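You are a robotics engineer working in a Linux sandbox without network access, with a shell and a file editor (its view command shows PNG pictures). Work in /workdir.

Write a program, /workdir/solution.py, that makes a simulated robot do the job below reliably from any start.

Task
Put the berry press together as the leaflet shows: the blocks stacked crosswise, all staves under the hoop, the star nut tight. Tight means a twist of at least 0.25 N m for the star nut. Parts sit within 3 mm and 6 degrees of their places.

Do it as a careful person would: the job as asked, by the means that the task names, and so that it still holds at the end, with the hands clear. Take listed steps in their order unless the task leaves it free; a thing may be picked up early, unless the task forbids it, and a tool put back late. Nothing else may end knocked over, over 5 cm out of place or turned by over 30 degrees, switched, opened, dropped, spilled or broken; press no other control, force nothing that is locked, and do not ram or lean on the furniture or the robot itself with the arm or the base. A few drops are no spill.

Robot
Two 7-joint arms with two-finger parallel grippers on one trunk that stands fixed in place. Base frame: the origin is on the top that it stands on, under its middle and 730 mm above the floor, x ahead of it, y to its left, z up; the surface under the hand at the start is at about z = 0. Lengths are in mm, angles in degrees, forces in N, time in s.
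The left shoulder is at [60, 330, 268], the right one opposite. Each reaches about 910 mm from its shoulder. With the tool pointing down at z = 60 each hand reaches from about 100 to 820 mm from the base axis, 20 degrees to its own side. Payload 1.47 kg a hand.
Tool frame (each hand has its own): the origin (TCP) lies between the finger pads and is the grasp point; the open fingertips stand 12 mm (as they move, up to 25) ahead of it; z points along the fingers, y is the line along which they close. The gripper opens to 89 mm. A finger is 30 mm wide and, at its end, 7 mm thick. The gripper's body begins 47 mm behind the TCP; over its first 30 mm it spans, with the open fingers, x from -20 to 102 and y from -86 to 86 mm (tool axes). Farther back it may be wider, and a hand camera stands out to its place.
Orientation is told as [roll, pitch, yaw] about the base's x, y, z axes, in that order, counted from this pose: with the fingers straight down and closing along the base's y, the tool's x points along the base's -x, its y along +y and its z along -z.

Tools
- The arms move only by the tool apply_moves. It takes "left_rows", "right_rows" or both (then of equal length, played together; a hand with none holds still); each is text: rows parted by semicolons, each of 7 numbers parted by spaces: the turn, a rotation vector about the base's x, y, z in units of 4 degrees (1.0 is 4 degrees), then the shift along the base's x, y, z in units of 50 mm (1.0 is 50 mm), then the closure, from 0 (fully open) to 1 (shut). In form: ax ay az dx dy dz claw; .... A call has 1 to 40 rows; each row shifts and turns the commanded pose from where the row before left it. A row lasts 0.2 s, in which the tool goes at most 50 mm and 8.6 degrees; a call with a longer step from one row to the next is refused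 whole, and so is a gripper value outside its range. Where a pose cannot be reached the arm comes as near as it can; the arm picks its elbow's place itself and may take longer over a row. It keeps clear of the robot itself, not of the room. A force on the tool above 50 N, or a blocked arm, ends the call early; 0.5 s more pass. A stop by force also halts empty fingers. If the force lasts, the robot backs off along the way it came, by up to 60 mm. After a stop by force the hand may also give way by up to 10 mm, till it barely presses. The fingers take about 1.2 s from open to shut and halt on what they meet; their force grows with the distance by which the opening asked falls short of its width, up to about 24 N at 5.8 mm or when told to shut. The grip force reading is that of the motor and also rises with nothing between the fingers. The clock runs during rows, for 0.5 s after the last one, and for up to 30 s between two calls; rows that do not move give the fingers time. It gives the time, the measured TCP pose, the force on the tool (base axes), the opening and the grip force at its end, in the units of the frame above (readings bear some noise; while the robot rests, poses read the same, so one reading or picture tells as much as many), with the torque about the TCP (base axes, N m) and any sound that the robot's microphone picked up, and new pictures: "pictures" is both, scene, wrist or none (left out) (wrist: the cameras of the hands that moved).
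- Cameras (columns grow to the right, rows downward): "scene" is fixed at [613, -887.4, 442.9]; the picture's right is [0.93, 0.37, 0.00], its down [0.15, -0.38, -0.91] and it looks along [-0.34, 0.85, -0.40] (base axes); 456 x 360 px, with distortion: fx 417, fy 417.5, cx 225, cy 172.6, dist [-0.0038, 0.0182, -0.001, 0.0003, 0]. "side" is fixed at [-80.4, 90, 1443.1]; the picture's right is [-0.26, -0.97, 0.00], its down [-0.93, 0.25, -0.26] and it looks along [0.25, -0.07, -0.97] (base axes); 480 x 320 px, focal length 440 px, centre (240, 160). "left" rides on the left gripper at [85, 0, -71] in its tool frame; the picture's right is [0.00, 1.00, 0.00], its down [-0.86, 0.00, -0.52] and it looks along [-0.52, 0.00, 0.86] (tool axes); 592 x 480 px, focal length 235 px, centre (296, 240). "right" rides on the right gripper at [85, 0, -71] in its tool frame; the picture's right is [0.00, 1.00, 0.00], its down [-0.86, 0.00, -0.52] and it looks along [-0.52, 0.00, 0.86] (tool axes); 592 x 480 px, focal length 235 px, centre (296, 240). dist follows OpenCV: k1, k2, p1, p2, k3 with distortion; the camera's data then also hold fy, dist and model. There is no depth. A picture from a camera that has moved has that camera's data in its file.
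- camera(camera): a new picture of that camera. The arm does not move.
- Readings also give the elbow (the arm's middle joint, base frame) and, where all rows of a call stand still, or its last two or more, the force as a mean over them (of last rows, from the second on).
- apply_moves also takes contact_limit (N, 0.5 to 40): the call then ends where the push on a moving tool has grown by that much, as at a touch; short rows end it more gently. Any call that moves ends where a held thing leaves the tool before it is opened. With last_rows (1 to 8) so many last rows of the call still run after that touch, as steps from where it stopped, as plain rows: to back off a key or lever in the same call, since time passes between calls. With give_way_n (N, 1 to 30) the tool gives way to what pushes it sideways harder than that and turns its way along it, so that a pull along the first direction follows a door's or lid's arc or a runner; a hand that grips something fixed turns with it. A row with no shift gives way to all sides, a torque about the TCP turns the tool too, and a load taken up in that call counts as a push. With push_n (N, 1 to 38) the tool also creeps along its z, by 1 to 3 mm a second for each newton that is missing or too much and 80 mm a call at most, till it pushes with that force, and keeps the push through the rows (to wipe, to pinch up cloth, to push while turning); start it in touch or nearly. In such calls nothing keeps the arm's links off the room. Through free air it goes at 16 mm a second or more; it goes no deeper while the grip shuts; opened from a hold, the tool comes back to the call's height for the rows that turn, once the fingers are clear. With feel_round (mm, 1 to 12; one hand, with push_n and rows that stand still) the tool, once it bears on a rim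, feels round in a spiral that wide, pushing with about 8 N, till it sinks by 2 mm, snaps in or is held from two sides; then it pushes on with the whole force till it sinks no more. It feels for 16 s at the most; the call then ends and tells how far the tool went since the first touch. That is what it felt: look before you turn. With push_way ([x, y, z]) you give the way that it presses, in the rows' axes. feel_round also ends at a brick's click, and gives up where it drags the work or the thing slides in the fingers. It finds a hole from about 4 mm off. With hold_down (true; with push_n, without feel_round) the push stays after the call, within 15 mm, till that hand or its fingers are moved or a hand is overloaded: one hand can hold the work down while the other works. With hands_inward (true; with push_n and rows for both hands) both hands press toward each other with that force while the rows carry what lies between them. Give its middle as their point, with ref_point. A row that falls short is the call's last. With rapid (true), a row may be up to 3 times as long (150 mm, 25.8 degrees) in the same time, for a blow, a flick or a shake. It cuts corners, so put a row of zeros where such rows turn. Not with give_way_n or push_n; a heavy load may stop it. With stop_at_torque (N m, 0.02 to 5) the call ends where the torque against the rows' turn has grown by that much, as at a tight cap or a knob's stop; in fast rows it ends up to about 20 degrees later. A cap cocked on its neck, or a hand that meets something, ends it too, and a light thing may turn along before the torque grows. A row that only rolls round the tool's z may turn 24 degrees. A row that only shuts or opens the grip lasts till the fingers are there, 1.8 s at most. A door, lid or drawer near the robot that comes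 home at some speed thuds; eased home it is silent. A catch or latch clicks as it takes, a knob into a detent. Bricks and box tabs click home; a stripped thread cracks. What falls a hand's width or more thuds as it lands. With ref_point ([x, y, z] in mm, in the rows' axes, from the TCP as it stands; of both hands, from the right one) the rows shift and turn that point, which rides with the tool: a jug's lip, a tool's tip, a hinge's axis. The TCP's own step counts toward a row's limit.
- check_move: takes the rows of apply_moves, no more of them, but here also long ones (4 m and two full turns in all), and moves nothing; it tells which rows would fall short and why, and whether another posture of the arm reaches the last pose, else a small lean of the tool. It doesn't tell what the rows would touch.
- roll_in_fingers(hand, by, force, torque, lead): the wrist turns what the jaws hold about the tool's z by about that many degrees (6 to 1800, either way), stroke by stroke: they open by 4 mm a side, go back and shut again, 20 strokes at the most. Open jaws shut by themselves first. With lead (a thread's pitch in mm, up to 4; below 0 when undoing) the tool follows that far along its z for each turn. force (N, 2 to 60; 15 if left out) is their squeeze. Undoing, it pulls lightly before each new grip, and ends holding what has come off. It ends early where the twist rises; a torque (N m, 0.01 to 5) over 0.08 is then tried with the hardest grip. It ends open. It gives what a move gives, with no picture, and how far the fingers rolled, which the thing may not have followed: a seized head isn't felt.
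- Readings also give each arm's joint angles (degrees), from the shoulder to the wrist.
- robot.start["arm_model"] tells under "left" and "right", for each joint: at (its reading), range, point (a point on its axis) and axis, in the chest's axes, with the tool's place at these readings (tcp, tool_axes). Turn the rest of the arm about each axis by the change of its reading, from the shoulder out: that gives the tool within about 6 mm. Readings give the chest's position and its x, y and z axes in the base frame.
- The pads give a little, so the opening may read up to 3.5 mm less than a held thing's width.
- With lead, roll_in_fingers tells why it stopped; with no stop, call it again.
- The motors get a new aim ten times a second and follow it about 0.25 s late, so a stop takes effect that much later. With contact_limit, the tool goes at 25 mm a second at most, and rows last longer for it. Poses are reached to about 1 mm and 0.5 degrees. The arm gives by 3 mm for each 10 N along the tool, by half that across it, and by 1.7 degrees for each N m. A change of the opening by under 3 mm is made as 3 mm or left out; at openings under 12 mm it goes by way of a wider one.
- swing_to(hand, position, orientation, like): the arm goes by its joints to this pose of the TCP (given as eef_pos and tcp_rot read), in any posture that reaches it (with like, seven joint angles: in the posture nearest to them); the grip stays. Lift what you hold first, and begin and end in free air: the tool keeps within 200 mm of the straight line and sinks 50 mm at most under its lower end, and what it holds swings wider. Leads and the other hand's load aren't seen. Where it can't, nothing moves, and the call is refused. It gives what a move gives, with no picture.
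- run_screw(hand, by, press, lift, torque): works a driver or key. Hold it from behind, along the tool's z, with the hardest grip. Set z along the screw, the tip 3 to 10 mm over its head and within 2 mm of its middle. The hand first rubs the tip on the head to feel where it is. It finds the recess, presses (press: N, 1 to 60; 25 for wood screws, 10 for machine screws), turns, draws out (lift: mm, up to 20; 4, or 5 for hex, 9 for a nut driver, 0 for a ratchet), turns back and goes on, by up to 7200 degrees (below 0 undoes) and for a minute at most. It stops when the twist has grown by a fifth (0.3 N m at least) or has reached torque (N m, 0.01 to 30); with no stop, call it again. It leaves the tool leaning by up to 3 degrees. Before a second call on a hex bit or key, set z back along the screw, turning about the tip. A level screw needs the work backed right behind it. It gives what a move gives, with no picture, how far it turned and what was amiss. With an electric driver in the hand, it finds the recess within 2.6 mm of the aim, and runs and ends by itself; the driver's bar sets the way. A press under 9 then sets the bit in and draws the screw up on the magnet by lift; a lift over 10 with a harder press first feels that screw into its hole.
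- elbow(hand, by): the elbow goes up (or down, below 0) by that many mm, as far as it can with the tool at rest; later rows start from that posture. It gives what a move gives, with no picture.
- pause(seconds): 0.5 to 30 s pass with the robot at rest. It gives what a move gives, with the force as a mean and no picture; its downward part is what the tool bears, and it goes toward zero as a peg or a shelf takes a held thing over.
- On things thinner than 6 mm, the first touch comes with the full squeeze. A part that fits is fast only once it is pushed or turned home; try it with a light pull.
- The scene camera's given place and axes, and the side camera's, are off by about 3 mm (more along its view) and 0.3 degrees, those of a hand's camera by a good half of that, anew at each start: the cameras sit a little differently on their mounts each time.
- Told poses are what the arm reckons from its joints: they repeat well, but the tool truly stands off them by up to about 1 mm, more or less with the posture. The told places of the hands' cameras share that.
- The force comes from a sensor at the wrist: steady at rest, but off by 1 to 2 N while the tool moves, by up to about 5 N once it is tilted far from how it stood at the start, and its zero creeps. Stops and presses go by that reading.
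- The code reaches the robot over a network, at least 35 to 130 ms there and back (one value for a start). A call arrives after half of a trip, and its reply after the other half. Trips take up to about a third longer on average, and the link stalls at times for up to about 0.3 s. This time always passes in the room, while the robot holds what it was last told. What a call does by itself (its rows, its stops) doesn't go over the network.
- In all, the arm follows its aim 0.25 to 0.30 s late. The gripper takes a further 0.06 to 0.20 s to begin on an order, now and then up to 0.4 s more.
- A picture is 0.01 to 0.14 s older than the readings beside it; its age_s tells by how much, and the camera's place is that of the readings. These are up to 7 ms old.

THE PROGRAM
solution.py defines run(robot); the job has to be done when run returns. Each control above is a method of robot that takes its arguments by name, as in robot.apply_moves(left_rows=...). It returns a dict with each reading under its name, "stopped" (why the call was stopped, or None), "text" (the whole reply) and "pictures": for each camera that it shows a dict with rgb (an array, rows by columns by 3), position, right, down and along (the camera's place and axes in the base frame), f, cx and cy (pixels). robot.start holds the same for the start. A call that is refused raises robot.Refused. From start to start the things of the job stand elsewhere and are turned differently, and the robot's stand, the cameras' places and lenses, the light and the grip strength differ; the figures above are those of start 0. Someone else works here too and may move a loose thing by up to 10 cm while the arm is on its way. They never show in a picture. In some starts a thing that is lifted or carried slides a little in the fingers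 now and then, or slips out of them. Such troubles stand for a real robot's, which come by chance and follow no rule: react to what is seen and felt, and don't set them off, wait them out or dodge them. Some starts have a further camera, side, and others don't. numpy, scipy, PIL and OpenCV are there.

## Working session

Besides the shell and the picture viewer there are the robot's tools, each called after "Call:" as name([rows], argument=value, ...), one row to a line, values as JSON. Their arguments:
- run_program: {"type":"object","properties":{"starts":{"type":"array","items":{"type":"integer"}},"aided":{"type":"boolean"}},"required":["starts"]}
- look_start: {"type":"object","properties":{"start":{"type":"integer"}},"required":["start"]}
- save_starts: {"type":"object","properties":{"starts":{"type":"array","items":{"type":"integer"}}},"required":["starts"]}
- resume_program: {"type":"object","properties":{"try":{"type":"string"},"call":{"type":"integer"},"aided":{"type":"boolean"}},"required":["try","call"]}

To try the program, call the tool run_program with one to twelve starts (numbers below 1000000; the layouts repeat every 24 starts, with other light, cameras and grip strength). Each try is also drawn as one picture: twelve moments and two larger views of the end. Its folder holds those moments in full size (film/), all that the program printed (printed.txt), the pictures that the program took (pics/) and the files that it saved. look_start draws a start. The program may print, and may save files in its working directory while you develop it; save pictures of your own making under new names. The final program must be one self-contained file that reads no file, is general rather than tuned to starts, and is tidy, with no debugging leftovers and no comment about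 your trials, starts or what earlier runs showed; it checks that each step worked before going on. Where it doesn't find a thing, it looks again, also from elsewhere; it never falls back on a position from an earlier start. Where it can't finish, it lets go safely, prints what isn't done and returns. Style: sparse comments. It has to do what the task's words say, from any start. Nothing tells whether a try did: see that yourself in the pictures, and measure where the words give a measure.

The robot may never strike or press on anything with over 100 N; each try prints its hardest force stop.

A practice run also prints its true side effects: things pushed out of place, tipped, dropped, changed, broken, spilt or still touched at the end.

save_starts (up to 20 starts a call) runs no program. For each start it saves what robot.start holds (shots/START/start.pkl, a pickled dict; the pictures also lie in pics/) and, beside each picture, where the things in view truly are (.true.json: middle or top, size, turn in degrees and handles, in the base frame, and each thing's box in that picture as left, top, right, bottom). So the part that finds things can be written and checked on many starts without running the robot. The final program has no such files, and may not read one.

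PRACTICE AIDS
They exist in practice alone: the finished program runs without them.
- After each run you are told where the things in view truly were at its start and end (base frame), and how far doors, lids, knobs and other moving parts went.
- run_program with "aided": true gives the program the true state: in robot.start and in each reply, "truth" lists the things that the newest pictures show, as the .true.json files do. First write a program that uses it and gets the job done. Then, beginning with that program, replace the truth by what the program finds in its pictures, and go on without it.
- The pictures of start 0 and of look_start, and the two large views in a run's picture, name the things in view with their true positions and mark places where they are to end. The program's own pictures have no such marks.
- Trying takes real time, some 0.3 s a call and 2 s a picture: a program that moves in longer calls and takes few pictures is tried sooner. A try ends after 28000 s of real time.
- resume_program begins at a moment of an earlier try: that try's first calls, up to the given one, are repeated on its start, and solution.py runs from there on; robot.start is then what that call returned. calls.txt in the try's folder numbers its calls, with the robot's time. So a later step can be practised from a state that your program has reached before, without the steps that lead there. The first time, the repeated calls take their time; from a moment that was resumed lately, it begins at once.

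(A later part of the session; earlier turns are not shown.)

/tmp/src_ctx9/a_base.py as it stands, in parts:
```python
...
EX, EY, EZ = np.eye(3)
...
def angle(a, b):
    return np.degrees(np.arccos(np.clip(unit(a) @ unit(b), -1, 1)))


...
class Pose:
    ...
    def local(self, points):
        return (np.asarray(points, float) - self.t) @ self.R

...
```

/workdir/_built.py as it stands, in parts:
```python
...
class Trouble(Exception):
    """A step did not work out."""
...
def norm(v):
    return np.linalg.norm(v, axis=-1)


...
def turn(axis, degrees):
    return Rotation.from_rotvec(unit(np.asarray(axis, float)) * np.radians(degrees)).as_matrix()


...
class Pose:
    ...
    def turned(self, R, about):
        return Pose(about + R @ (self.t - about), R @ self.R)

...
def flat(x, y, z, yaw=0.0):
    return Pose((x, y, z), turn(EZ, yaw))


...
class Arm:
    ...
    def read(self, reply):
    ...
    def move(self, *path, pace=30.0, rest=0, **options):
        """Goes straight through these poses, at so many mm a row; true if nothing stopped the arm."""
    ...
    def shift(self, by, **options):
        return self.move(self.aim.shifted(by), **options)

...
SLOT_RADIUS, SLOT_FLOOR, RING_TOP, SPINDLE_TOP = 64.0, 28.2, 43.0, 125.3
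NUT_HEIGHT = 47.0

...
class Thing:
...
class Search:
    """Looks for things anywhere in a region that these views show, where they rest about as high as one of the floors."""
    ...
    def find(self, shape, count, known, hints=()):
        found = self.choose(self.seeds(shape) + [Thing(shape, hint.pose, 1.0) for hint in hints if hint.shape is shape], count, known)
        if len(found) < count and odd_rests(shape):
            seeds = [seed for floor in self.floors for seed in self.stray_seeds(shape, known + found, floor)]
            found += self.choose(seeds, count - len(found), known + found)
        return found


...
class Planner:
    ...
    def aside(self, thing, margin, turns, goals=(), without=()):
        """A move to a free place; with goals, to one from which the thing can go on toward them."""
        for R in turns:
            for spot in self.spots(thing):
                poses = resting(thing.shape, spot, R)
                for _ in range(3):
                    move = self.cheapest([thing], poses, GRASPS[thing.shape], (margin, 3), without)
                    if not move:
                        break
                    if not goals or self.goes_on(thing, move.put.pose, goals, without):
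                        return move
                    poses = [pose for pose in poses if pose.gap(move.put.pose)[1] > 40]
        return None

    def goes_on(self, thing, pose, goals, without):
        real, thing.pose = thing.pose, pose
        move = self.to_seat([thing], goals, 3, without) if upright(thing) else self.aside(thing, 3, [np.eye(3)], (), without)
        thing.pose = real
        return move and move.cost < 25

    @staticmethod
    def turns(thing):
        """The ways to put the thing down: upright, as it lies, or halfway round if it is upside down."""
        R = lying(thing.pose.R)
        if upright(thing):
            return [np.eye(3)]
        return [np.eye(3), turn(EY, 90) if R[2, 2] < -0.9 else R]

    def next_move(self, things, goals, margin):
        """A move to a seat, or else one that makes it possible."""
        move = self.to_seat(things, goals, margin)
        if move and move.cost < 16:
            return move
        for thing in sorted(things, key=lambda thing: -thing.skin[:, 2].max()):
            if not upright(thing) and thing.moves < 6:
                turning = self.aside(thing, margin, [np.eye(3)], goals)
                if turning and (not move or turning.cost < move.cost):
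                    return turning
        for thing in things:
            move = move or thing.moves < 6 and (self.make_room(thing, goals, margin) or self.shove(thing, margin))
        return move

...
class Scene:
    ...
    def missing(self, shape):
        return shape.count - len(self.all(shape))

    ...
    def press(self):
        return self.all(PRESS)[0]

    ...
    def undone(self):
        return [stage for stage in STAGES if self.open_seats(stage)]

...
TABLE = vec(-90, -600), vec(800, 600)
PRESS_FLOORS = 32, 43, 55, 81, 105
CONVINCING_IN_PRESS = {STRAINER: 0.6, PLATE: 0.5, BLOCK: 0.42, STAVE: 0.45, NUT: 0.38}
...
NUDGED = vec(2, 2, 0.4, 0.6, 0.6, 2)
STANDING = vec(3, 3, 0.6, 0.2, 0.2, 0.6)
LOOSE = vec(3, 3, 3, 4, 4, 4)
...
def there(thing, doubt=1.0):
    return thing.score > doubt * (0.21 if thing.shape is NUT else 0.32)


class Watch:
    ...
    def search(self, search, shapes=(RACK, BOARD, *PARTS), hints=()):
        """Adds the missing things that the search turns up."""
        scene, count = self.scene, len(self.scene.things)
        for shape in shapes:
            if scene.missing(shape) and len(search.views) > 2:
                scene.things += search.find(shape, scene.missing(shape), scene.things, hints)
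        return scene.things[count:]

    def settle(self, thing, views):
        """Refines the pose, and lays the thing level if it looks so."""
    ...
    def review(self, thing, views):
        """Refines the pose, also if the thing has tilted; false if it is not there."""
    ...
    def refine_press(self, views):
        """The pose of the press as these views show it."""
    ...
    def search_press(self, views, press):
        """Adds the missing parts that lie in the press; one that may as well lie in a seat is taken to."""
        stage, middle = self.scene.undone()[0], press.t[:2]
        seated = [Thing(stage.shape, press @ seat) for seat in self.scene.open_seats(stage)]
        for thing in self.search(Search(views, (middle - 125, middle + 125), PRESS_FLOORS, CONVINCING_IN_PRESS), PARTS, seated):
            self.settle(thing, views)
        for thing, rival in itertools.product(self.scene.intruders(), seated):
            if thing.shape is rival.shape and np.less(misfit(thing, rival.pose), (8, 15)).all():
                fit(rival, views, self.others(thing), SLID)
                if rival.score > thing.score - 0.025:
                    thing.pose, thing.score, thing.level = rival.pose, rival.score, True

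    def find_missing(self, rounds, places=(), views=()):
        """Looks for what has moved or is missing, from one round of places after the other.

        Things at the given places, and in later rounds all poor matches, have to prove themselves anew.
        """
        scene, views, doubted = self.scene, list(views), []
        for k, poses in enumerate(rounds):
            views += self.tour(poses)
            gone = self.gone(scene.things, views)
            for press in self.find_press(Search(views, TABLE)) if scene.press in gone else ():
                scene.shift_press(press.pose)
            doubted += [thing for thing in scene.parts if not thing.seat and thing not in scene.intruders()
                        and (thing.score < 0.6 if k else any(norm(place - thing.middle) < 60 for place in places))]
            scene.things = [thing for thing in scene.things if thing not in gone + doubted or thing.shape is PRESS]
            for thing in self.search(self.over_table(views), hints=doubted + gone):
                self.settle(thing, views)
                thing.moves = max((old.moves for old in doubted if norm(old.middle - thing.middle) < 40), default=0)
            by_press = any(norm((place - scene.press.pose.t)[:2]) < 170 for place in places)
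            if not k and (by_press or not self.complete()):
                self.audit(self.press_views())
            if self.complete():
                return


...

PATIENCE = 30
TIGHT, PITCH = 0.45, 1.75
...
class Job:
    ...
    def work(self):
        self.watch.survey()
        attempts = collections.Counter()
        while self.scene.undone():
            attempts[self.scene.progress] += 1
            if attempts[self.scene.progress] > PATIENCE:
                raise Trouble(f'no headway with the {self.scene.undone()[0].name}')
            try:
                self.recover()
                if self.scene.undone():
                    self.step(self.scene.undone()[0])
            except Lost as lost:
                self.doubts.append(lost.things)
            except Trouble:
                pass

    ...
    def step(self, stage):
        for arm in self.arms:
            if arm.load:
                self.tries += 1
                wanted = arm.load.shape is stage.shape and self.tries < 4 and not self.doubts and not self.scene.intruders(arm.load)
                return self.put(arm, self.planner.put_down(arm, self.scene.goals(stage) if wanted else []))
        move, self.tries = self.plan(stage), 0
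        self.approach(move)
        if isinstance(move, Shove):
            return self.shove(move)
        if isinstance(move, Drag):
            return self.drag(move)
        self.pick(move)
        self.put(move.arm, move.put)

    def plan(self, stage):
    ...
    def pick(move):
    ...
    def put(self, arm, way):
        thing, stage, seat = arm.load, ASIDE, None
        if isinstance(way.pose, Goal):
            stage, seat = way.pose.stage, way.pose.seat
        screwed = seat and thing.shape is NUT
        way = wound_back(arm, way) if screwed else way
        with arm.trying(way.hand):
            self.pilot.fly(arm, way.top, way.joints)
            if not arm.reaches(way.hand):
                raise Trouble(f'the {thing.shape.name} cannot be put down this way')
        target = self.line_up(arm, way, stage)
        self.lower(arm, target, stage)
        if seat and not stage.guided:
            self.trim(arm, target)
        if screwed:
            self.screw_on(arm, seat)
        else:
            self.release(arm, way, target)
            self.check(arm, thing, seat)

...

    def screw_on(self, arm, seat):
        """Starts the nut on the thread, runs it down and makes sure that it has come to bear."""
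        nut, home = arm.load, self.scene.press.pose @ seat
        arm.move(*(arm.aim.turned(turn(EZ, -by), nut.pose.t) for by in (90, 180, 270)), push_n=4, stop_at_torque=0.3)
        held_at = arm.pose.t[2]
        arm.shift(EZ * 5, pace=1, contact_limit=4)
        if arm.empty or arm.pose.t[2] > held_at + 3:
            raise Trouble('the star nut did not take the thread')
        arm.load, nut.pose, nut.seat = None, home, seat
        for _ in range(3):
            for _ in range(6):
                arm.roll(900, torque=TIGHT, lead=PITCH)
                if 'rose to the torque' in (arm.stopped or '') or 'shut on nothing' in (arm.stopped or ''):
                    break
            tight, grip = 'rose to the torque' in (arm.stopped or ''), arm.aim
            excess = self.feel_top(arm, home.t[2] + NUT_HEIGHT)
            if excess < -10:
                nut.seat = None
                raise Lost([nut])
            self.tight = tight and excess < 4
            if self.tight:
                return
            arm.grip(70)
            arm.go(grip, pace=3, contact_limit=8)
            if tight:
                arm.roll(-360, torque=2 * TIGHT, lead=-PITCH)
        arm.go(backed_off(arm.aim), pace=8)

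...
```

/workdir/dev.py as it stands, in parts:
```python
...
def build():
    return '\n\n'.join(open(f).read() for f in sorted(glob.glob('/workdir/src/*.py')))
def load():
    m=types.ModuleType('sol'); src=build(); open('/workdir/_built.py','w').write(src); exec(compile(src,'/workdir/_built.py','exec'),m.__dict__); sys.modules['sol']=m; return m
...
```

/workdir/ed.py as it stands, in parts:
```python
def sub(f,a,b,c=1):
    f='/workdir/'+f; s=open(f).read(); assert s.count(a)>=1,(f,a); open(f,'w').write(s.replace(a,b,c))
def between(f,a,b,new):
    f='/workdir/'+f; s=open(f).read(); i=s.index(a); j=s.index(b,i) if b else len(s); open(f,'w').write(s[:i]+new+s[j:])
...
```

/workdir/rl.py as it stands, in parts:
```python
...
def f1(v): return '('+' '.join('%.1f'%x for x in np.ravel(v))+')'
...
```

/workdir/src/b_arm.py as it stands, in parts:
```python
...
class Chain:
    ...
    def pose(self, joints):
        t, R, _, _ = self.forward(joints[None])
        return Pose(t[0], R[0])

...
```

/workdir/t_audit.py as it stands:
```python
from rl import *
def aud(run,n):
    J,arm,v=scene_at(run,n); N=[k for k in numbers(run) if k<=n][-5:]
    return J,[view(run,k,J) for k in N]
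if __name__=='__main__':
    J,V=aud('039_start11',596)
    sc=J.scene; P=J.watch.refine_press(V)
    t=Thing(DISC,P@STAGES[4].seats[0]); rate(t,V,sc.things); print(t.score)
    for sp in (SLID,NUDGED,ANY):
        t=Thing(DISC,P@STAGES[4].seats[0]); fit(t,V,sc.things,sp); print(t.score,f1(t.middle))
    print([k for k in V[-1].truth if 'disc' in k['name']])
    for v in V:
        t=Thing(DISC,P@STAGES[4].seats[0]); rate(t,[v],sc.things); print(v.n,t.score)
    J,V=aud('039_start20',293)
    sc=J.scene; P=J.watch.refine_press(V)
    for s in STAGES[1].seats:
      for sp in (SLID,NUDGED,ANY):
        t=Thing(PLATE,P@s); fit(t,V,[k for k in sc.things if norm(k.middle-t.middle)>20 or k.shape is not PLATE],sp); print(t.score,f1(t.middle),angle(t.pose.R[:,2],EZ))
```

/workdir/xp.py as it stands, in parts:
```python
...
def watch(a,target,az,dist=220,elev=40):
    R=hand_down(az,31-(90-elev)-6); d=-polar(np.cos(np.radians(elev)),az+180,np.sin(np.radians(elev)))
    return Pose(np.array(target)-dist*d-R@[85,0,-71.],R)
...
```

```bash
cd /workdir && cp -r src /tmp/src_ctx10 && cat ed.py && cat src/b_arm.py src/a_base.py && cat > t_tmp.py <<'EOF'
from t_audit import *
import time
for s,n in ((46,1371),(47,973),(48,1119),(49,950),(50,849),(51,946),(52,869),(53,949)):
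    J,V=aud('045_start%d'%s,n); sc=J.scene; P=J.watch.refine_press(V); m=P.t[:2]
    t0=time.time()
    F=Search(V,(m-125,m+125),(32,43,55,81,105,125),CONVINCING_IN_PRESS).find(NUT,1,sc.things)
    for t in F:
        a=(f1(P.local(t.pose.t)),'%.1f %.2f'%(angle(t.pose.R[:,2],EZ),t.score)); sc.things.append(t); J.watch.settle(t,V)
        print(s,*a,'->',f1(P.local(t.pose.t)),'%.1f %.2f'%(angle(t.pose.R[:,2],EZ),t.score),t.level,'%.1fs'%(time.time()-t0))
    if not F: print(s,'none')
EOF
python t_tmp.py
```

```text
def sub(f,a,b,c=1):
    f='/workdir/'+f; s=open(f).read(); assert s.count(a)>=1,(f,a); open(f,'w').write(s.replace(a,b,c))
def between(f,a,b,new):
    f='/workdir/'+f; s=open(f).read(); i=s.index(a); j=s.index(b,i) if b else len(s); open(f,'w').write(s[:i]+new+s[j:])
A,B,C,D,E,F,G,H,I,J=['src/'+n+'.py' for n in 'a_base b_arm c_shapes d_vision e_search f_plan g_scene h_pilot i_watch j_job'.split()]
# ---------------------------------------------------------------- arms

FULL_OPENING = 89.0
LINK_RADIUS, SELF_GAP = 55.0, 58.0
SPHERE = np.concatenate([polar(np.cos(a), np.arange(0, 360, 24), np.sin(a)) for a in np.linspace(-1.2, 1.2, 7)])
CAMERA = vec(85, 0, -71)


def reach(opening):
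    """How far the fingertips stand ahead of the TCP."""
    return np.sqrt(55.0 ** 2 - (opening / 2 - 9) ** 2) - 30


def hand_at(tip, R, opening):
    return Pose(tip - R[:, 2] * reach(opening), R)


class Chain:
    """Kinematics of one arm, for many postures at once."""

    def __init__(self, start, name):
        model = start['arm_model'][name]
        chest = Pose(start['chest position'], np.transpose(start['chest axes']))
        self.home = vec(*model['at'])
        self.limits = np.array(model['range'], float)
        self.points = chest(model['point'])
        self.axes = unit(np.array(model['axis'], float) @ chest.R.T)
        self.skew = np.cross(np.eye(3), self.axes[:, None, :])
        self.tool = Pose(chest(model['tcp']), Rotation.from_matrix(chest.R @ np.transpose(model['tool_axes'])).as_matrix())

    def forward(self, joints):
        a = np.radians(joints - self.home)[..., None, None]
        turns = np.eye(3) + np.sin(a) * self.skew + (1 - np.cos(a)) * (self.skew @ self.skew)
        R, t = np.tile(np.eye(3), (len(joints), 1, 1)), np.zeros((len(joints), 3))
        points, axes = np.empty((2, len(joints), 7, 3))
        for i in range(7):
            points[:, i], axes[:, i] = R @ self.points[i] + t, R @ self.axes[i]
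            R = R @ turns[:, i]
            t = points[:, i] - R @ self.points[i]
        return R @ self.tool.t + t, R @ self.tool.R, points, axes

    def pose(self, joints):
        t, R, _, _ = self.forward(joints[None])
        return Pose(t[0], R[0])

    def solve(self, poses, seed=None, margin=4.0):
        """Elbow-up postures for these tool poses, a margin off the joints' ends, and whether each is reached."""
        goal_t, goal_R = np.array([p.t for p in poses]), np.array([p.R for p in poses])
        if seed is None:
            joints = np.tile(vec(0, -10, 0, 115, 0, 70, 0), (len(poses), 1))
            for i, wanted in ((0, goal_t - 200 * goal_R[:, :, 2] - self.points[0]), (6, goal_R[:, :, 0] + 0.5 * goal_R[:, :, 2])):
                t, R, _, axes = self.forward(joints)
                now = R[:, :, 0] if i else t - self.points[0]
                joints[:, i] += np.sign(axes[:, i, 2]) * (heading(wanted.T) - heading(now.T))
                joints[:, i] = (joints[:, i] + 180) % 360 - 180
        else:
            joints = np.broadcast_to(seed, (len(poses), 7)).astype(float)
        for step in range(40):
            t, R, points, axes = self.forward(joints)
            error = np.c_[(goal_t - t) / 300, np.radians(rotvec(goal_R @ R.transpose(0, 2, 1)))]
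            J = np.concatenate([np.cross(axes, t[:, None] - points) / 300, axes], 2)
            J[:, 6] *= (np.abs(joints[:, 6:]) < self.limits[6, 1] - margin - 1) | (joints[:, 6:] * np.sum(J[:, 6] * error, 1, keepdims=True) < 0)
            inverse = J @ np.linalg.inv(J.transpose(0, 2, 1) @ J + 3e-4 * np.eye(6))
            change = np.degrees(inverse @ error[..., None])
            if seed is None and step < 25:
                wish = -joints * vec(0, 0, 0.5, 0, 0.1, 0, 0)
                change += (np.eye(7) - inverse @ J.transpose(0, 2, 1)) @ wish[..., None]
            size = np.abs(change).max(1)
            joints += change[..., 0] * np.minimum(1, 20 / (size + 1e-9))
            joints = np.clip(joints, self.limits[:, 0] + margin, self.limits[:, 1] - margin)
            if size.max() < 0.02:
                break
        return joints, norm(error) < 0.004


def links(points):
    """Middles of the balls that fill an arm, from the shoulder out."""
    joints = points[:, [1, 2, 3, 5, 6]]
    return np.concatenate([np.linspace(joints[:, k], joints[:, k + 1], n, axis=1) for k, n in enumerate((8, 2, 9, 3))], 1)


class Arm:
    def __init__(self, robot, name):
        self.robot, self.name = robot, name
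        self.side = 1 if name == 'left' else -1
        self.chain, self.mount = Chain(robot.start, name), Mount()
        self.claw, self.width = 0.0, 0.0
        self.load = self.hold = self.taken = None
        self.shunned = []
        self.home = Pose((270, 470 * self.side, 350), hand_down(-80 * self.side))
        self.home_joints = self.chain.solve([self.home])[0][0]
        balls = links(self.chain.forward(self.home_joints[None])[2])[0]
        balls = np.r_[balls, balls[:1] - np.outer((40, 80, 120), EZ)]
        self.home_skin = np.r_[(balls[:, None] + (LINK_RADIUS + SELF_GAP) * SPHERE).reshape(-1, 3),
                               self.home(hand_corners(FULL_OPENING).reshape(-1, 3))]
        self.read(robot.start)
        self.aim = self.pose

    def read(self, reply):
        def value(key):
            return np.array(reply[f'{self.name}_{key}'], float)

        self.pose = Pose(value('eef_pos'), Rotation.from_euler('xyz', value('tcp_rot'), degrees=True).as_matrix() @ DOWN)
        self.joints, self.opening = value('joint angles'), float(value('opening'))
        self.force, self.stopped = value('wrist_force'), reply.get('stopped')
        if self.load:
            self.load.pose = self.pose @ self.hold
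        return reply

    @property
    def carried(self):
        return self.hold(self.load.shape.skin) if self.load else np.empty((0, 3))

    @property
    def empty(self):
        return self.opening < self.width - 5

    @contextlib.contextmanager
    def trying(self, hand):
        """A hand pose that leads to trouble is not planned again."""
        try:
            yield
        except Trouble:
            if not (self.load and self.empty):
                self.shunned.append(hand)
            raise

    def shuns(self, hand):
        return any(np.less(hand.gap(bad), (11, 20)).all() for bad in self.shunned)

    def rows(self, poses):
        steps = [np.r_[rotvec(b.R @ a.R.T) / 4, (b.t - a.t) / 50, self.claw] for a, b in zip(poses, poses[1:])]
        return {f'{self.name}_rows': ';'.join(' '.join(f'{v:.5f}' for v in step) for step in steps)}

    def move(self, *path, pace=30.0, rest=0, **options):
        """Goes straight through these poses, at so many mm a row; true if nothing stopped the arm."""
        poses = [self.aim]
        for goal, step in zip(path, np.broadcast_to(pace, len(path))):
            start = poses[-1]
            distance, degrees = start.gap(goal)
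            count = int(max(1, np.ceil(distance / step), np.ceil(degrees / min(8, 1 + step / 4))))
            poses += [start.toward(goal, (k + 1) / count) for k in range(count)]
        poses += poses[-1:] * rest
        for first in range(0, len(poses) - 1, 40):
            part = poses[first:first + 41]
            self.read(self.robot.apply_moves(**self.rows(part), **options))
            self.aim = self.pose if 'push_n' in options else part[-1]
            if self.stopped:
                passed = [a.toward(b, share) for a, b in zip(part, part[1:]) for share in np.linspace(0, 1, 11)]
                nearest = min(passed, key=lambda pose: sum(pose.gap(self.pose)))
                self.aim = nearest if nearest.gap(self.pose)[0] < 4 else self.pose
                return False
        return True

    def shift(self, by, **options):
        return self.move(self.aim.shifted(by), **options)

    def go(self, *path, **options):
        """A move through free air that has to arrive."""
        if not self.move(*path, **options) or max(self.pose.gap(path[-1])) > 3:
            self.aim = self.pose
            raise Trouble(f'the {self.name} hand did not get through')

    def reaches(self, *path):
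        return 'every row is in reach' in self.robot.check_move(**self.rows([self.aim, *path]))['text']

    def set_opening(self, opening):
        """The fingers go there with the next move."""
        self.claw = float(np.clip(1 - opening / FULL_OPENING, 0, 1))

    def grip(self, opening):
        self.set_opening(opening)
        self.move(rest=1)

    def swing(self, pose, joints):
        angles = Rotation.from_matrix(pose.R @ DOWN).as_euler('xyz', degrees=True)
        try:
            self.read(self.robot.swing_to(hand=self.name, position=pose.t.tolist(), orientation=angles.tolist(), like=joints.tolist()))
        except self.robot.Refused:
            return False
        self.aim = pose
        if self.stopped or max(self.pose.gap(pose)) > 4:
            self.aim = self.pose
            raise Trouble(f'the {self.name} arm was stopped on its way')
        return True

    def roll(self, by, **options):
        self.read(self.robot.roll_in_fingers(hand=self.name, by=by, force=20, **options))
        self.aim = self.pose
        self.set_opening(self.opening)

    def look(self):
        picture = self.robot.camera(camera=self.name)['pictures'][self.name]
        return View(picture, self.mount, self.pose, self.opening)
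"""Assembles the berry press as its leaflet shows, guided by the hand cameras and the wrist force."""
import collections
import contextlib
import functools
import itertools

import cv2
import numpy as np
from scipy.spatial import cKDTree
from scipy.spatial.transform import Rotation

HANDS = ('left', 'right')
EX, EY, EZ = np.eye(3)
DOWN = np.diag([-1.0, 1.0, -1.0])


class Trouble(Exception):
    """A step did not work out."""


class Lost(Trouble):
    """Things are not where, or as, they were thought to be."""

    def __init__(self, things):
        super().__init__('could not make out or take hold of: ' + (', '.join(thing.shape.name for thing in things) or 'a part'))
        self.things = things


# ---------------------------------------------------------------- geometry

def vec(*values):
    return np.array(values, float)


def norm(v):
    return np.linalg.norm(v, axis=-1)


def unit(v):
    return v / (norm(v)[..., None] + 1e-12)


def turn(axis, degrees):
    return Rotation.from_rotvec(unit(np.asarray(axis, float)) * np.radians(degrees)).as_matrix()


def rotvec(R):
    return Rotation.from_matrix(R).as_rotvec(degrees=True)


def from_rotvec(degrees):
    return Rotation.from_rotvec(degrees, degrees=True).as_matrix()


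def angle(a, b):
    return np.degrees(np.arccos(np.clip(unit(a) @ unit(b), -1, 1)))


def heading(v):
    return np.degrees(np.arctan2(v[1], v[0]))


def polar(radius, degrees, z=0.0):
    a = np.radians(degrees)
    return np.stack(np.broadcast_arrays(radius * np.cos(a), radius * np.sin(a), z), -1)


class Pose:
    def __init__(self, t=(0, 0, 0), R=np.eye(3)):
        self.t = np.array(t, float)
        self.R = np.array(R, float)

    def __call__(self, points):
        return np.asarray(points, float) @ self.R.T + self.t

    def __matmul__(self, other):
        return Pose(self(other.t), self.R @ other.R)

    def local(self, points):
        return (np.asarray(points, float) - self.t) @ self.R

    def inv(self):
        return Pose(-self.t @ self.R, self.R.T)

    def shifted(self, by):
        return Pose(self.t + by, self.R)

    def turned(self, R, about):
        return Pose(about + R @ (self.t - about), R @ self.R)

    def toward(self, other, share):
        step = from_rotvec(rotvec(other.R @ self.R.T) * share)
        return Pose(self.t + (other.t - self.t) * share, step @ self.R)

    def gap(self, other):
        return norm(other.t - self.t), norm(rotvec(other.R @ self.R.T))


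def flat(x, y, z, yaw=0.0):
    return Pose((x, y, z), turn(EZ, yaw))


def hand_down(yaw, pitch=0.0):
    return turn(EZ, yaw) @ turn(EY, pitch) @ DOWN


def box_distance(points, half):
    d = np.abs(points) - half
    return norm(np.maximum(d, 0)) + np.minimum(d.max(-1), 0)
46 (1.5 0.4 120.9) 3.0 0.45 -> (0.3 0.1 120.9) 0.0 0.41 True 0.3s
47 (0.9 -0.4 121.2) 2.1 0.43 -> (-0.1 -0.2 121.2) 0.0 0.42 True 0.3s
48 (1.0 -0.2 121.2) 1.9 0.45 -> (-0.1 0.1 121.2) 0.0 0.43 True 0.3s
49 (1.8 0.5 120.7) 2.8 0.39 -> (0.6 0.2 120.7) 0.0 0.38 True 0.3s
50 (0.6 -0.1 120.6) 0.9 0.39 -> (0.2 -0.4 120.6) 0.0 0.38 True 0.3s
51 (-0.2 0.2 120.8) 1.6 0.44 -> (0.6 -0.5 120.8) 0.0 0.44 True 0.3s
52 (2.3 0.2 120.7) 3.1 0.39 -> (0.9 0.0 120.6) 0.0 0.36 True 0.3s
53 (1.0 0.6 120.9) 2.7 0.45 -> (-0.1 0.3 121.0) 0.0 0.40 True 0.3s
```

```bash
cd /workdir && for s in 46 47 48 49 50 51 52 53; do echo $s $(grep -A300 "INJECT drop hoop" runs/045_start$s/log.txt | grep -E "INJECT|AUDIT" | head -5 | awk '{printf "%s:%s ", $1, $4}'); done; cat > t_tmp.py <<'EOF'
from t_audit import *
import re
for s in range(46,54):
    L=open(f'runs/045_start{s}/log.txt').read().split('\n')
    a=[int(l.split()[0]) for l in L if 'INJECT drop hoop' in l][0]; b=[int(l.split()[0]) for l in L if 'INJECT drop star' in l][0]
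    A=[int(l.split()[0]) for l in L if 'AUDIT 5' in l]
    out=[]
    for n in [n for n in A if a<n<b][-2:]+[n for n in A if n>b][:3]:
        J,V=aud('045_start%d'%s,n); sc=J.scene; P=J.watch.refine_press(V)
        T=[Thing(NUT,P@flat(0,0,121,y)) for y in range(0,60,15)]
        for t in T: fit(t,V,[k for k in sc.things if k.shape is not NUT],S.NUDGED if 0 else NUDGED*(1,1,1,3,3,5))
        out.append('%s%.2f'%('T' if n>b else 'f',max(t.score for t in T)))
    print(s,out)
EOF
python t_tmp.py
```

```text
46 1186:INJECT 1263:AUDIT 1295:INJECT 1371:AUDIT 1584:AUDIT
47 789:INJECT 866:AUDIT 897:INJECT 973:AUDIT 1186:AUDIT
48 953:INJECT 1031:AUDIT 1044:INJECT 1119:AUDIT 1333:AUDIT
49 765:INJECT 842:AUDIT 874:INJECT 950:AUDIT 1163:AUDIT
50 684:INJECT 761:AUDIT 773:INJECT 849:AUDIT 1062:AUDIT
51 759:INJECT 836:AUDIT 870:INJECT 946:AUDIT 1159:AUDIT
52 705:INJECT 781:AUDIT 794:INJECT 869:AUDIT 1082:AUDIT
53 784:INJECT 861:AUDIT 874:INJECT 949:AUDIT 1162:AUDIT
46 ['f0.11', 'T0.44', 'T0.44', 'T0.45']
47 ['f0.11', 'T0.43', 'T0.45', 'T0.45']
48 ['f0.06', 'T0.44', 'T0.44', 'T0.45']
49 ['f0.10', 'T0.38', 'T0.42', 'T0.40']
50 ['f0.09', 'T0.39', 'T0.40', 'T0.40']
51 ['f0.11', 'T0.44', 'T0.42', 'T0.45']
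52 ['f0.10', 'T0.39', 'T0.41', 'T0.38']
53 ['f0.09', 'T0.44', 'T0.43', 'T0.43']
```

```bash
cd /workdir && python - <<'EOF'
from ed import *
sub(C,"NUT_HEIGHT = 47.0","NUT_HEIGHT, NUT_ON_TIP = 47.0, 121.0")
sub(I,"""        stage, middle = self.scene.undone()[0], press.t[:2]
""","""        stage, middle = self.scene.undone()[0], press.t[:2]
        if stage.shape is NUT and self.scene.missing(NUT):
            self.search_spindle(views, press)
""")
sub(I,"""    def find_missing(self""","""    def search_spindle(self, views, press):
        \"\"\"Adds the nut if it sits on the tip of the spindle.\"\"\"
        rivals = [Thing(NUT, press @ flat(0, 0, NUT_ON_TIP, yaw)) for yaw in range(0, 60, 15)]
        for rival in rivals:
            fit(rival, views, self.scene.things, ON_TIP)
        nut = max(rivals, key=lambda rival: rival.score)
        if there(nut, 1.15):
            nut.level = True
            self.scene.things.append(nut)

    def find_missing(self""")
sub(I,"STANDING = vec","ON_TIP = vec(0.3, 0.3, 2, 0.01, 0.01, 10)\nSTANDING = vec")
sub(I,"PRESS_FLOORS = 32, 43, 55, 81, 105","PRESS_FLOORS = 32, 43, 55, 81, 105, 125")
sub(J,"""        self.pick(move)
        self.put(move.arm, move.put)
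""","""        if stage.shape is NUT and norm(self.scene.press.pose.local(move.thing.pose.t) - NUT_ON_TIP * EZ) < 6:
            return self.run_down(move.arm, move.thing, stage.seats[0])
        self.pick(move)
        self.put(move.arm, move.put)
""")
sub(J,"""            self.screw_on(arm, seat)
""","""            self.start_thread(arm)
            self.run_down(arm, thing, seat)
""")
between(J,"    def screw_on(","        for _ in range(3):\n            for _ in range(6):",'''    @staticmethod
    def start_thread(arm):
        """Turns the nut under a light push, and pulls to feel that it has caught."""
        arm.move(*(arm.aim.turned(turn(EZ, -by), arm.load.pose.t) for by in (90, 180, 270)), push_n=4, stop_at_torque=0.3)
        held_at = arm.pose.t[2]
        arm.shift(EZ * 5, pace=1, contact_limit=4)
        if arm.empty or arm.pose.t[2] > held_at + 3:
            raise Trouble('the star nut did not take the thread')

    def run_down(self, arm, nut, seat):
        """Screws the nut down and makes sure that it has come to bear."""
        home = self.scene.press.pose @ seat
        arm.load, nut.pose, nut.seat = None, home, seat
''')
sub(J,"PATIENCE = 30","PATIENCE, MOST_SEARCHES = 30, 12")
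sub(J,"""            attempts[self.scene.progress] += 1
            if attempts[self.scene.progress] > PATIENCE:""","""            progress = self.scene.progress
            attempts[progress] += 1
            if attempts[progress] > PATIENCE or self.searches[progress] > MOST_SEARCHES:""")
EOF
cat > t_tmp.py <<'EOF'
from t_audit import *
import time
for s,n in ((46,1371),(47,973),(48,1119),(49,950),(50,849),(51,946),(52,869),(53,949)):
    J,V=aud('045_start%d'%s,n); sc=J.scene; P=J.watch.refine_press(V)
    J.watch.search_spindle(V,P); t=sc.things[-1]
    print(s,t.shape.name,f1(P.local(t.pose.t)),'%.1f %.2f'%(angle(t.pose.R[:,2],EZ),t.score),end=' ')
    print(J.watch.review(t,V),f1(P.local(t.pose.t)),'%.1f %.2f'%(angle(t.pose.R[:,2],EZ),t.score),t.level)
EOF
python t_tmp.py; ./lg 045_start53 860 880 all; ls runs/045_start53/ov/*.state | tail -4; grep -n "^87[0-9] \|^ *87[0-9]" runs/045_start53/calls.txt | cut -c1-150
```

```text
46 star nut (-0.3 -0.1 121.2) 0.1 0.43 True (-0.5 -0.1 121.2) 0.1 0.44 True
47 star nut (-0.3 -0.1 121.2) 0.1 0.42 True (-0.5 -0.1 121.3) 0.1 0.42 True
48 star nut (-0.3 0.0 121.1) 0.0 0.44 True (-0.5 0.1 121.2) 0.0 0.45 True
49 star nut (0.1 -0.0 120.6) 0.1 0.38 True (0.1 -0.1 120.7) 0.1 0.39 True
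50 star nut (-0.2 -0.0 120.7) 0.1 0.39 True (-0.2 -0.1 120.7) 0.1 0.39 True
51 star nut (0.3 -0.3 121.0) 0.1 0.43 True (0.4 -0.4 120.9) 0.1 0.43 True
52 star nut (0.2 0.1 120.7) 0.2 0.37 True (0.2 0.0 120.8) 0.2 0.37 True
53 star nut (-0.5 -0.1 121.1) 0.0 0.42 True (-0.8 -0.1 121.1) 0.0 0.43 True
 860  1271 1362       . apply r (340.2 -23.5 219.9) (0.1 23.2 90.1) F (-0.3 -1.1 -0.3) op 88.8 j7 109 
 861  1271 1363 AUDIT 5
 861  1271 1363    press moved (-0.4 -1.1 0.0) 0.28 (339.3 -75.8 8.0 -0.1 0.0 -0.3)
 861  1271 1364    refine hoop (337.6 -76.3 129.7) y-0.5 t0.1 sc0.88L moved (-0.0 0.0 -0.1) 0.1  True
 861  1271 1364 SURVEY  ['(0.7 -0.9 -1.3 0.5 0.6 0.2)', '(1.6 -0.4 -3.4 -0.8 -0.8 -1.8)'] missing []
 861  1271 1364      hoop (337.6 -76.3 129.7) y-0.5 t0.1 sc0.88L 
 861  1271 1364 PLAN star nut 0.0s star nut (280.2 -235.2 31.5) y50.9 t0.0 sc0.46L left final to (339.3 -75.8 132.1) gap 30.0 30.0 cost 0.8 0.0 0.6 w 44 op 66 56 tilt 0 0
 862  1275 1367       . swing r (270.0 -470.1 349.5) (0.0 -0.1 80.1) F (-0.7 -0.5 -0.1) op 88.8 j7 66 
 863  1276 1368       . apply l (269.6 470.1 349.9) (0.2 0.0 -79.8) F (-0.5 0.0 -0.2) op 66.0 j7 66 
 864  1280 1371       . swing l (280.4 -235.0 223.6) (0.1 -0.2 111.0) F (-0.5 0.0 -0.3) op 66.0 j7 -0 
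 867  1286 1376       . apply l (280.0 -234.7 113.9) (0.1 -0.2 111.0) F (-0.3 0.0 0.0) op 66.0 j7 -0 
 868  1286 1377    refine star nut (281.2 -234.9 31.4) y110.8 t0.0 sc0.45L moved (1.0 0.2 -0.0) 0.1  
 869  1290 1379       . apply l (281.4 -234.9 63.5) (0.1 -0.2 111.0) F (-0.5 -0.1 -0.2) op 66.0 j7 0 
 870  1292 1386       . apply l (281.1 -235.0 63.6) (0.1 -0.1 110.9) F (-0.7 0.0 -0.2) op 43.2 j7 0 
 871  1295 1390       . apply l (281.1 -234.9 223.5) (0.1 -0.2 110.9) F (-0.7 0.2 -1.5) op 43.2 j7 -0 
 872  1298 1395       . swing l (339.2 -75.5 237.7) (-0.2 -0.1 -85.4) F (-0.4 0.0 -1.5) op 43.2 j7 150 
 874  1300 1397       . apply l (338.9 -75.9 206.0) (-0.2 -0.1 -85.5) F (-0.5 0.0 -1.4) op 43.2 j7 149 
 874  1300 1397 INJECT drop star nut share 0.75 (338.8 -75.9 173.8)
 875  1302 1398       . apply l (339.0 -76.0 206.4) (-0.2 -0.1 -85.5) F (-0.5 0.1 -0.1) op 47.6 j7 149 
 876  1303 1399       . apply l (338.9 -75.9 206.2) (-0.2 -0.1 -85.5) F (-0.6 0.0 -0.2) op 47.6 j7 149 
 877  1304 1400       . apply l (338.9 -75.9 206.2) (-0.2 -0.1 -85.5) F (-0.5 0.0 -0.2) op 0.0 j7 149 
 877  1304 1400 TROUBLE injected drop
 878  1305 1401       . apply l (338.9 -75.9 206.2) (-0.2 -0.1 -85.5) F (-0.5 0.1 -0.2) op 0.0 j7 149 
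 878  1305 1401 FIND ([array([338.83, -75.95, 174.04]), array([327.28, -75.72,  75.65]), array([338.83, -75.95, 174.04])],) 0
 880  1309 1404       . apply l (268.6 410.6 222.6) (-0.2 34.8 0.1) F (-0.2 0.7 -0.6) op 0.0 j7 175 
runs/045_start53/ov/2438_plan.state
runs/045_start53/ov/2633_plan.state
runs/045_start53/ov/2828_plan.state
runs/045_start53/ov/3025_plan.state
870:870 1301.6 s apply_moves
871:871 1302.8 s apply_moves
872:872 1304.4 s apply_moves
873:873 1305.3 s apply_moves
874:874 1305.4 s check_move
875:875 1308.8 s apply_moves
876:876 1310.8 s apply_moves
877:877 1310.9 s camera
878:878 1311.0 s check_move
879:879 1312.5 s apply_moves
```

```bash
cd /workdir && ./lg 045_start46 385 400 all; echo; ./lg 045_start46 514 524 all; grep -h "stopped on its way" runs/04*/log.txt | wc -l;  grep -c "stopped on its way" runs/0[34]*/log.txt | grep -v ":0"
```

```text
 385   555  594       . apply l (249.6 239.6 196.0) (0.4 44.9 30.5) F (-0.4 0.7 -0.4) op 34.1 j7 -155 
 386   560  597       . swing l (270.2 469.7 349.6) (0.0 -0.1 -79.9) F (-0.1 0.2 -0.4) op 34.1 j7 66 
 387   562  598       . apply r (269.8 -469.9 350.4) (0.1 0.0 80.0) F (-0.8 0.4 0.3) op 88.9 j7 66 
 388   565  599       . swing r (225.7 226.5 195.4) (0.1 0.1 -60.2) F (-0.3 0.1 0.0) op 88.9 j7 -46 
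 391   570  602       . apply r (225.9 226.1 85.6) (0.0 0.1 -60.3) F (-0.2 0.1 0.4) op 88.9 j7 -46 
 392   570  602    refine block (225.0 225.9 21.0) y29.8 t0.0 sc0.70L moved (-1.3 -0.1 0.0) 0.1 ERR(-1.0 0.9 -0.0) true y30.0 t0 
 393   574  604       . apply r (225.5 226.3 36.0) (0.1 0.2 -60.4) F (-0.3 0.0 0.5) op 88.9 j7 -45 
 394   575  608       . apply r (225.4 226.1 36.0) (0.1 0.2 -60.3) F (-0.5 -0.2 1.0) op 73.9 j7 -45 
 395   579  611       . apply r (224.8 226.5 195.8) (0.1 0.2 -60.3) F (-0.5 0.4 -0.1) op 73.9 j7 -46 
 396   581  614       . swing r (355.0 -6.1 203.7) (-0.7 0.0 -152.9) F (-0.2 0.5 0.5) op 34.1 j7 20 stopped (right hand): the held thing left the tool
 396   581  614    SOUND ['thud']
 396   581  614 TROUBLE the right arm was stopped on its way
 397   583  615       . apply r (354.8 -4.1 204.7) (-0.5 0.0 -152.6) F (-1.0 -0.2 -0.2) op 0.0 j7 20 
 397   583  615 FIND ([array([354.75,  -3.98, 189.66])],) 0
 398   585  617       . swing r (269.8 -470.1 350.2) (0.1 -0.1 79.9) F (-0.5 0.3 0.2) op 0.0 j7 66 
 400   588  618       . apply l (269.2 409.1 222.8) (-0.1 35.2 -0.1) F (-0.5 0.1 -0.3) op 34.1 j7 156 

 516   732  751       . apply r (155.7 -405.5 89.0) (0.1 40.3 -85.2) F (-0.3 -0.2 0.4) op 48.0 j7 -167 
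 517   732  751    refine block (153.5 -370.6 11.0) y94.2 t90.0 sc0.77L moved (0.3 -0.9 0.0) 0.6 ERR(0.5 0.4 0.0) true y-85.0 t90 
 518   735  753       . apply r (156.0 -406.5 39.0) (0.1 40.3 -85.7) F (-0.5 -0.2 0.7) op 48.0 j7 -170 
 519   737  754       . apply r (155.9 -406.4 39.0) (0.0 40.2 -85.7) F (-0.6 -0.2 0.9) op 26.0 j7 -170 
 520   739  756       . apply r (156.1 -406.3 207.1) (0.0 40.3 -85.7) F (-0.5 0.1 -0.3) op 26.4 j7 -162 
 521   742  759       . swing r (219.1 -431.2 233.9) (0.7 10.2 -110.4) F (-0.6 0.2 0.0) op 0.0 j7 -108 stopped (right hand): the held thing left the tool
 521   742  759    SOUND ['thud']
 521   742  759 TROUBLE the right arm was stopped on its way
 522   742  759       . apply r (218.7 -431.4 233.6) (0.5 10.3 -110.4) F (-0.4 0.4 0.0) op 0.0 j7 -109 
 522   742  759 FIND ([array([ 225.05, -415.43,  191.42])],) 0
 523   747  762       . swing r (270.4 -470.3 349.8) (0.1 -0.1 80.0) F (-0.7 0.0 0.0) op 0.0 j7 66 
2
runs/031_start7/log.txt:1
runs/031_start9/log.txt:2
runs/032_start9/log.txt:1
runs/033_start15/log.txt:1
runs/034_start14/log.txt:1
runs/035_start17/log.txt:1
runs/045_start46/log.txt:2
```

```bash
cd /workdir && cat dev.py && python - <<'EOF'
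import dev,ast,re,collections
s=dev.build()
print(len(s.split('\n')),len(s))
L=s.split('\n')
print('over120',sum(len(l)>120 for l in L),'over130',sum(len(l)>130 for l in L))
t=ast.parse(s)
names=collections.Counter(re.findall(r'[A-Za-z_][A-Za-z_0-9]*',s))
print([n for n,c in names.items() if c==1 and re.search(r'(def|class) %s\b|^%s\b.*=|self\.%s\b.* = |, %s\b.* = '%(n,n,n,n),s,re.M)])
for f in ast.walk(t):
    if isinstance(f,ast.FunctionDef):
        st={n.id for n in ast.walk(f) if isinstance(n,ast.Name) and isinstance(n.ctx,ast.Store)}|{a.arg for a in f.args.args}
        ld={n.id for n in ast.walk(f) if isinstance(n,ast.Name) and isinstance(n.ctx,ast.Load)}
        u=st-ld-{'_'}
        if u: print(f.name,u)
EOF
grep -n '.\{125,\}' src/*.py | cut -c1-200 | wc -l
```

```text
import sys,glob,pickle,types,time
import numpy as np, cv2
np.set_printoptions(precision=2,suppress=True,linewidth=170)
def build():
    return '\n\n'.join(open(f).read() for f in sorted(glob.glob('/workdir/src/*.py')))
def load():
    m=types.ModuleType('sol'); src=build(); open('/workdir/_built.py','w').write(src); exec(compile(src,'/workdir/_built.py','exec'),m.__dict__); sys.modules['sol']=m; return m
OFF={6:(0,100),8:(0,100),9:(-50,150),10:(-50,50),13:(0,50),15:(0,100),19:(0,100),21:(0,100),23:(-50,150)}
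def off(i): return np.array([*OFF.get(i%24,(0,0)),0.])
def data(i): return pickle.load(open(f'/workdir/data/{i}.pkl','rb'))
2295 108106
over120 55 over130 20
['__call__', '__matmul__', 'run']
seeds {'score'}
35
```

```bash
cd /workdir && grep -n '.\{121,\}' src/*.py | cut -c5-220
```

```text
a_base.py:25:        super().__init__('could not make out or take hold of: ' + (', '.join(thing.shape.name for thing in things) or 'a part'))
b_arm.py:29:        self.tool = Pose(chest(model['tcp']), Rotation.from_matrix(chest.R @ np.transpose(model['tool_axes'])).as_matrix())
b_arm.py:51:            for i, wanted in ((0, goal_t - 200 * goal_R[:, :, 2] - self.points[0]), (6, goal_R[:, :, 0] + 0.5 * goal_R[:, :, 2])):
b_arm.py:62:            J[:, 6] *= (np.abs(joints[:, 6:]) < self.limits[6, 1] - margin - 1) | (joints[:, 6:] * np.sum(J[:, 6] * error, 1, keepdims=True) < 0)
b_arm.py:79:    return np.concatenate([np.linspace(joints[:, k], joints[:, k + 1], n, axis=1) for k, n in enumerate((8, 2, 9, 3))], 1)
b_arm.py:103:        self.pose = Pose(value('eef_pos'), Rotation.from_euler('xyz', value('tcp_rot'), degrees=True).as_matrix() @ DOWN)
b_arm.py:178:            self.read(self.robot.swing_to(hand=self.name, position=pose.t.tolist(), orientation=angles.tolist(), like=joints.tolist()))
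c_shapes.py:117:    press.wall(circle(4.9), 50, SPINDLE_TOP - 2, 8).outline(circle(4.8), SPINDLE_TOP).pad(circle(5), SLOT_FLOOR, SPINDLE_TOP)
c_shapes.py:128:    return Shape('half plate', 2, convincing=0.46).outline(outline, 16).outline(outline, 0, 7, up=-EZ).pad(arc, 0, 16).solid(32, 12, 0, 16, y=25)
c_shapes.py:134:    nut = Shape('star nut', 1, colourless, 0.35).outline(lobes, 46).outline(lobes, 30.5, up=-EZ).outline(circle(13, step=4), 0, up=-EZ)
c_shapes.py:136:    return nut.pad(lobes, 28, NUT_HEIGHT).pad(circle(13), 0, 28).solid(14, 14, 28, 45).solid(20, 6, 31, 45).solid(6, 20, 31, 45)
c_shapes.py:152:HOOP = Shape('hoop').outline(circle(77.6), 18).outline(circle(56.5)[::-1], 18).outline(circle(77.6, step=8), 0, 8, up=-EZ)
c_shapes.py:164:    stand = Shape('stand').pad(circle(46), 0, 55).pad(oblong(74, 26) - 6 * EX, 60, 105, 6).pad(circle(30) - 30 * EX, 100, 300, 8)
d_vision.py:64:        xx, yy, xy = (cv2.GaussianBlur(v[..., 0] + v[..., 1] + v[..., 2], (0, 0), 0.6) for v in (gx * gx, gy * gy, gx * gy))
d_vision.py:110:        total[i] += view.edges[np.rint(direction * (BINS / np.pi)).astype(int) % BINS, v[i].astype(int), u[i].astype(int)]
d_vision.py:180:        grid = spots[:, None, None] + vec(-1.5, 0, 1.5)[:, None, None] * along[:, None, None] + steps[:, None] * across[:, None, None]
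d_vision.py:289:        colours = np.concatenate([view.colours(points[view.shows(points)]) for view in views if view.mount is mount]) + 1
e_search.py:20:            place = np.einsum('nkj,nj->nk', unit(ends - eyes[b]) - first[:, None], last - first) / norm(last - first)[:, None] ** 2
e_search.py:89:        self.grid = np.stack(np.meshgrid(*(np.arange(a, b, self.CELL) for a, b in zip(*region)), [0.0], indexing='ij'), -1)[:, :, 0]
e_search.py:94:            sums = [support(self.views, points, np.tile(polar(1, k * 180 / self.WAYS), (len(points), 1))) for k in range(self.WAYS)]
e_search.py:95:            self.maps[z] = np.array([total / (seen + 0.7) for total, seen in sums]).reshape(self.WAYS, *self.grid.shape[:2])
e_search.py:117:        return [Thing(shape, Pose(self.grid[i[k], j[k]] + (z - top) * EZ, turn(EZ, yaws[scores[:, i[k], j[k]].argmax()]) @ R), best[i[k], j[k]])
e_search.py:147:    if {a.shape, b.shape} in ({RACK, STAVE}, {PRESS, STAVE}, {HOOP, STAVE}) and abs(a.pose.R[2, 2] * b.pose.R[2, 2]) > 0.95:
e_search.py:164:    tries = [Pose(R=turn(along, a)) for a in (90, 25, -25)] + [Pose(5 * s * way) for s in (-1, 1) for way in (along, wide, thick)]
e_search.py:173:    """Looks for things anywhere in a region that these views show, where they rest about as high as one of the floors."""
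e_search.py:192:            seeds += box_seeds(self.views, shape, self.lines[self.lines[:, :, 2].max(1) < self.ceiling + 90], self.ceiling)
e_search.py:199:        busy = cv2.GaussianBlur(busy * (cKDTree(taken[:, :2]).query(grid[..., :2])[0] > (0 if floor else 10)), (0, 0), 6)
e_search.py:221:            if crowd < 4 and not any(alike(seed, other) for other in tried) and not any(overlap(seed, other, 6) for other in known):
e_search.py:227:            tried = [t for t in tried if t.score > 0.2 and self.rests(t) and not any(overlap(t, other) for other in found[-1:] or known)]
e_search.py:240:        found = self.choose(self.seeds(shape) + [Thing(shape, hint.pose, 1.0) for hint in hints if hint.shape is shape], count, known)
f_plan.py:75:          DISC: [*pinches((0, 0, 2.5), EY, [0], 0, 58), *pinches((-6, 0, 7), EY, [20], 0, 58, 3), *pinches((6, 0, 7), EY, [-20], 0, 58, 3)],
f_plan.py:81:SPINS = {STRAINER: spins(15), PLATE: spins(360), BLOCK: spins(180), DISC: spins(15), STAVE: spins(180), HOOP: spins(12), NUT: spins(60)}
f_plan.py:173:        ends = [(x, y * (width / 2 + 3), tip - z) for x, z in ((-15, 4), (-12, 0), (0, 0), (12, 0), (15, 4)) for y in (-1, 1)]
f_plan.py:208:            way.cost += strain + crowding(gap, 6) + 0.7 * max(0, 130 - norm((way.hand.t - self.arm.chain.points[0])[:2]))
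f_plan.py:228:    excess = np.c_[(q[:, 6] - 120) / 25, (q[:, 4] - 100) / 30, (q[:, 3] - 158) / 5, (60 - q[:, 3]) / 12, (30 - joints[:, 5]) / 10]
f_plan.py:249:    grasps = [g for g in grasps if any((goal.R @ g.pose.R)[2, 2] < -np.cos(np.radians(steepest(goal))) for goal in goals)]
f_plan.py:345:        move = self.to_seat([thing], goals, 3, without) if upright(thing) else self.aside(thing, 3, [np.eye(3)], (), without)
f_plan.py:405:            and any(Space(move.arm, thing.skin, self.scene).gap(w.hand, w.grasp.width, w.opening) < margin + 3 for w in ways)]
f_plan.py:432:        """A way to put the load down as it now sits in the fingers: at one of the goals, or aside, or back where it lay."""
f_plan.py:435:        places = [resting(thing.shape, spot + lift * EZ, R) for R, lift in ((np.eye(3), 0), (lying(hanging.R), 0), (hanging.R, 6))
g_scene.py:28:          Stage('staves', STAVE, [Pose(polar(SLOT_RADIUS, a, SLOT_FLOOR + 50), turn(EZ, a + 90)) for a in range(0, 360, 36)], 21, 5),
g_scene.py:71:        return [Goal(self.press.pose @ seat @ spin, stage, seat) for seat in self.open_seats(stage) for spin in SPINS[stage.shape]]
h_pilot.py:66:        if max(arm.pose.gap(pose)) < 2 or self.clearance(space, arm.joints, joints, 0 if depth else 15) >= 0 and arm.swing(pose, joints):
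h_pilot.py:74:        return self.swing(arm, *max(vias, key=lambda via: via[0])[1:], depth - 1) and self.swing(arm, pose, joints, depth - 1)
i_watch.py:104:        calibrate(things, views + close, scene.things, [SLIDING if t.shape in (PRESS, UNDERLAY) else ANY for t in things])
i_watch.py:169:        near = [thing for thing in self.scene.parts if thing is not arm.load and (thing, thing.moves) not in self.reported
i_watch.py:179:        matches = [fit(Thing(thing.shape, thing.pose.shifted(by * sideways)), views, others, SLID if thing.level else NUDGED, (6, 5, 4, 3, 2, 2))
i_watch.py:181:        best = max(matches, key=lambda match: max(0.45, match.thing.score + 0.05) if match is matches[0] else match.thing.score)
i_watch.py:247:        for thing in self.search(Search(views, (middle - 125, middle + 125), PRESS_FLOORS, CONVINCING_IN_PRESS), PARTS, seated):
j_job.py:5:PECKS = np.r_[[vec(0, 0, 0)], polar(1.4, (0, 180, 90, 270)), polar(2.8, (0, 180)), polar(2, (45, 135, 225, 315)), polar(2.8, (90, 270))]
j_job.py:58:            self.watch.find_missing(ROUNDS[first:] + ROUNDS[:first], [thing.middle for things in self.doubts for thing in things])
j_job.py:65:                wanted = arm.load.shape is stage.shape and self.tries < 4 and not self.doubts and not self.scene.intruders(arm.load)
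j_job.py:208:                arm.go(*(Pose((*xy, max(touches) + 2.5), start.R) for xy in (arm.aim.t[:2], (start.t + peck)[:2])), pace=3)
j_job.py:262:        arm.move(*(arm.aim.turned(turn(EZ, -by), arm.load.pose.t) for by in (90, 180, 270)), push_n=4, stop_at_torque=0.3)
j_job.py:309:    wound.opening, wound.top, wound.joints = way.opening, way.top.turned(*spin), way.joints + sense * back * np.eye(7)[6]
```

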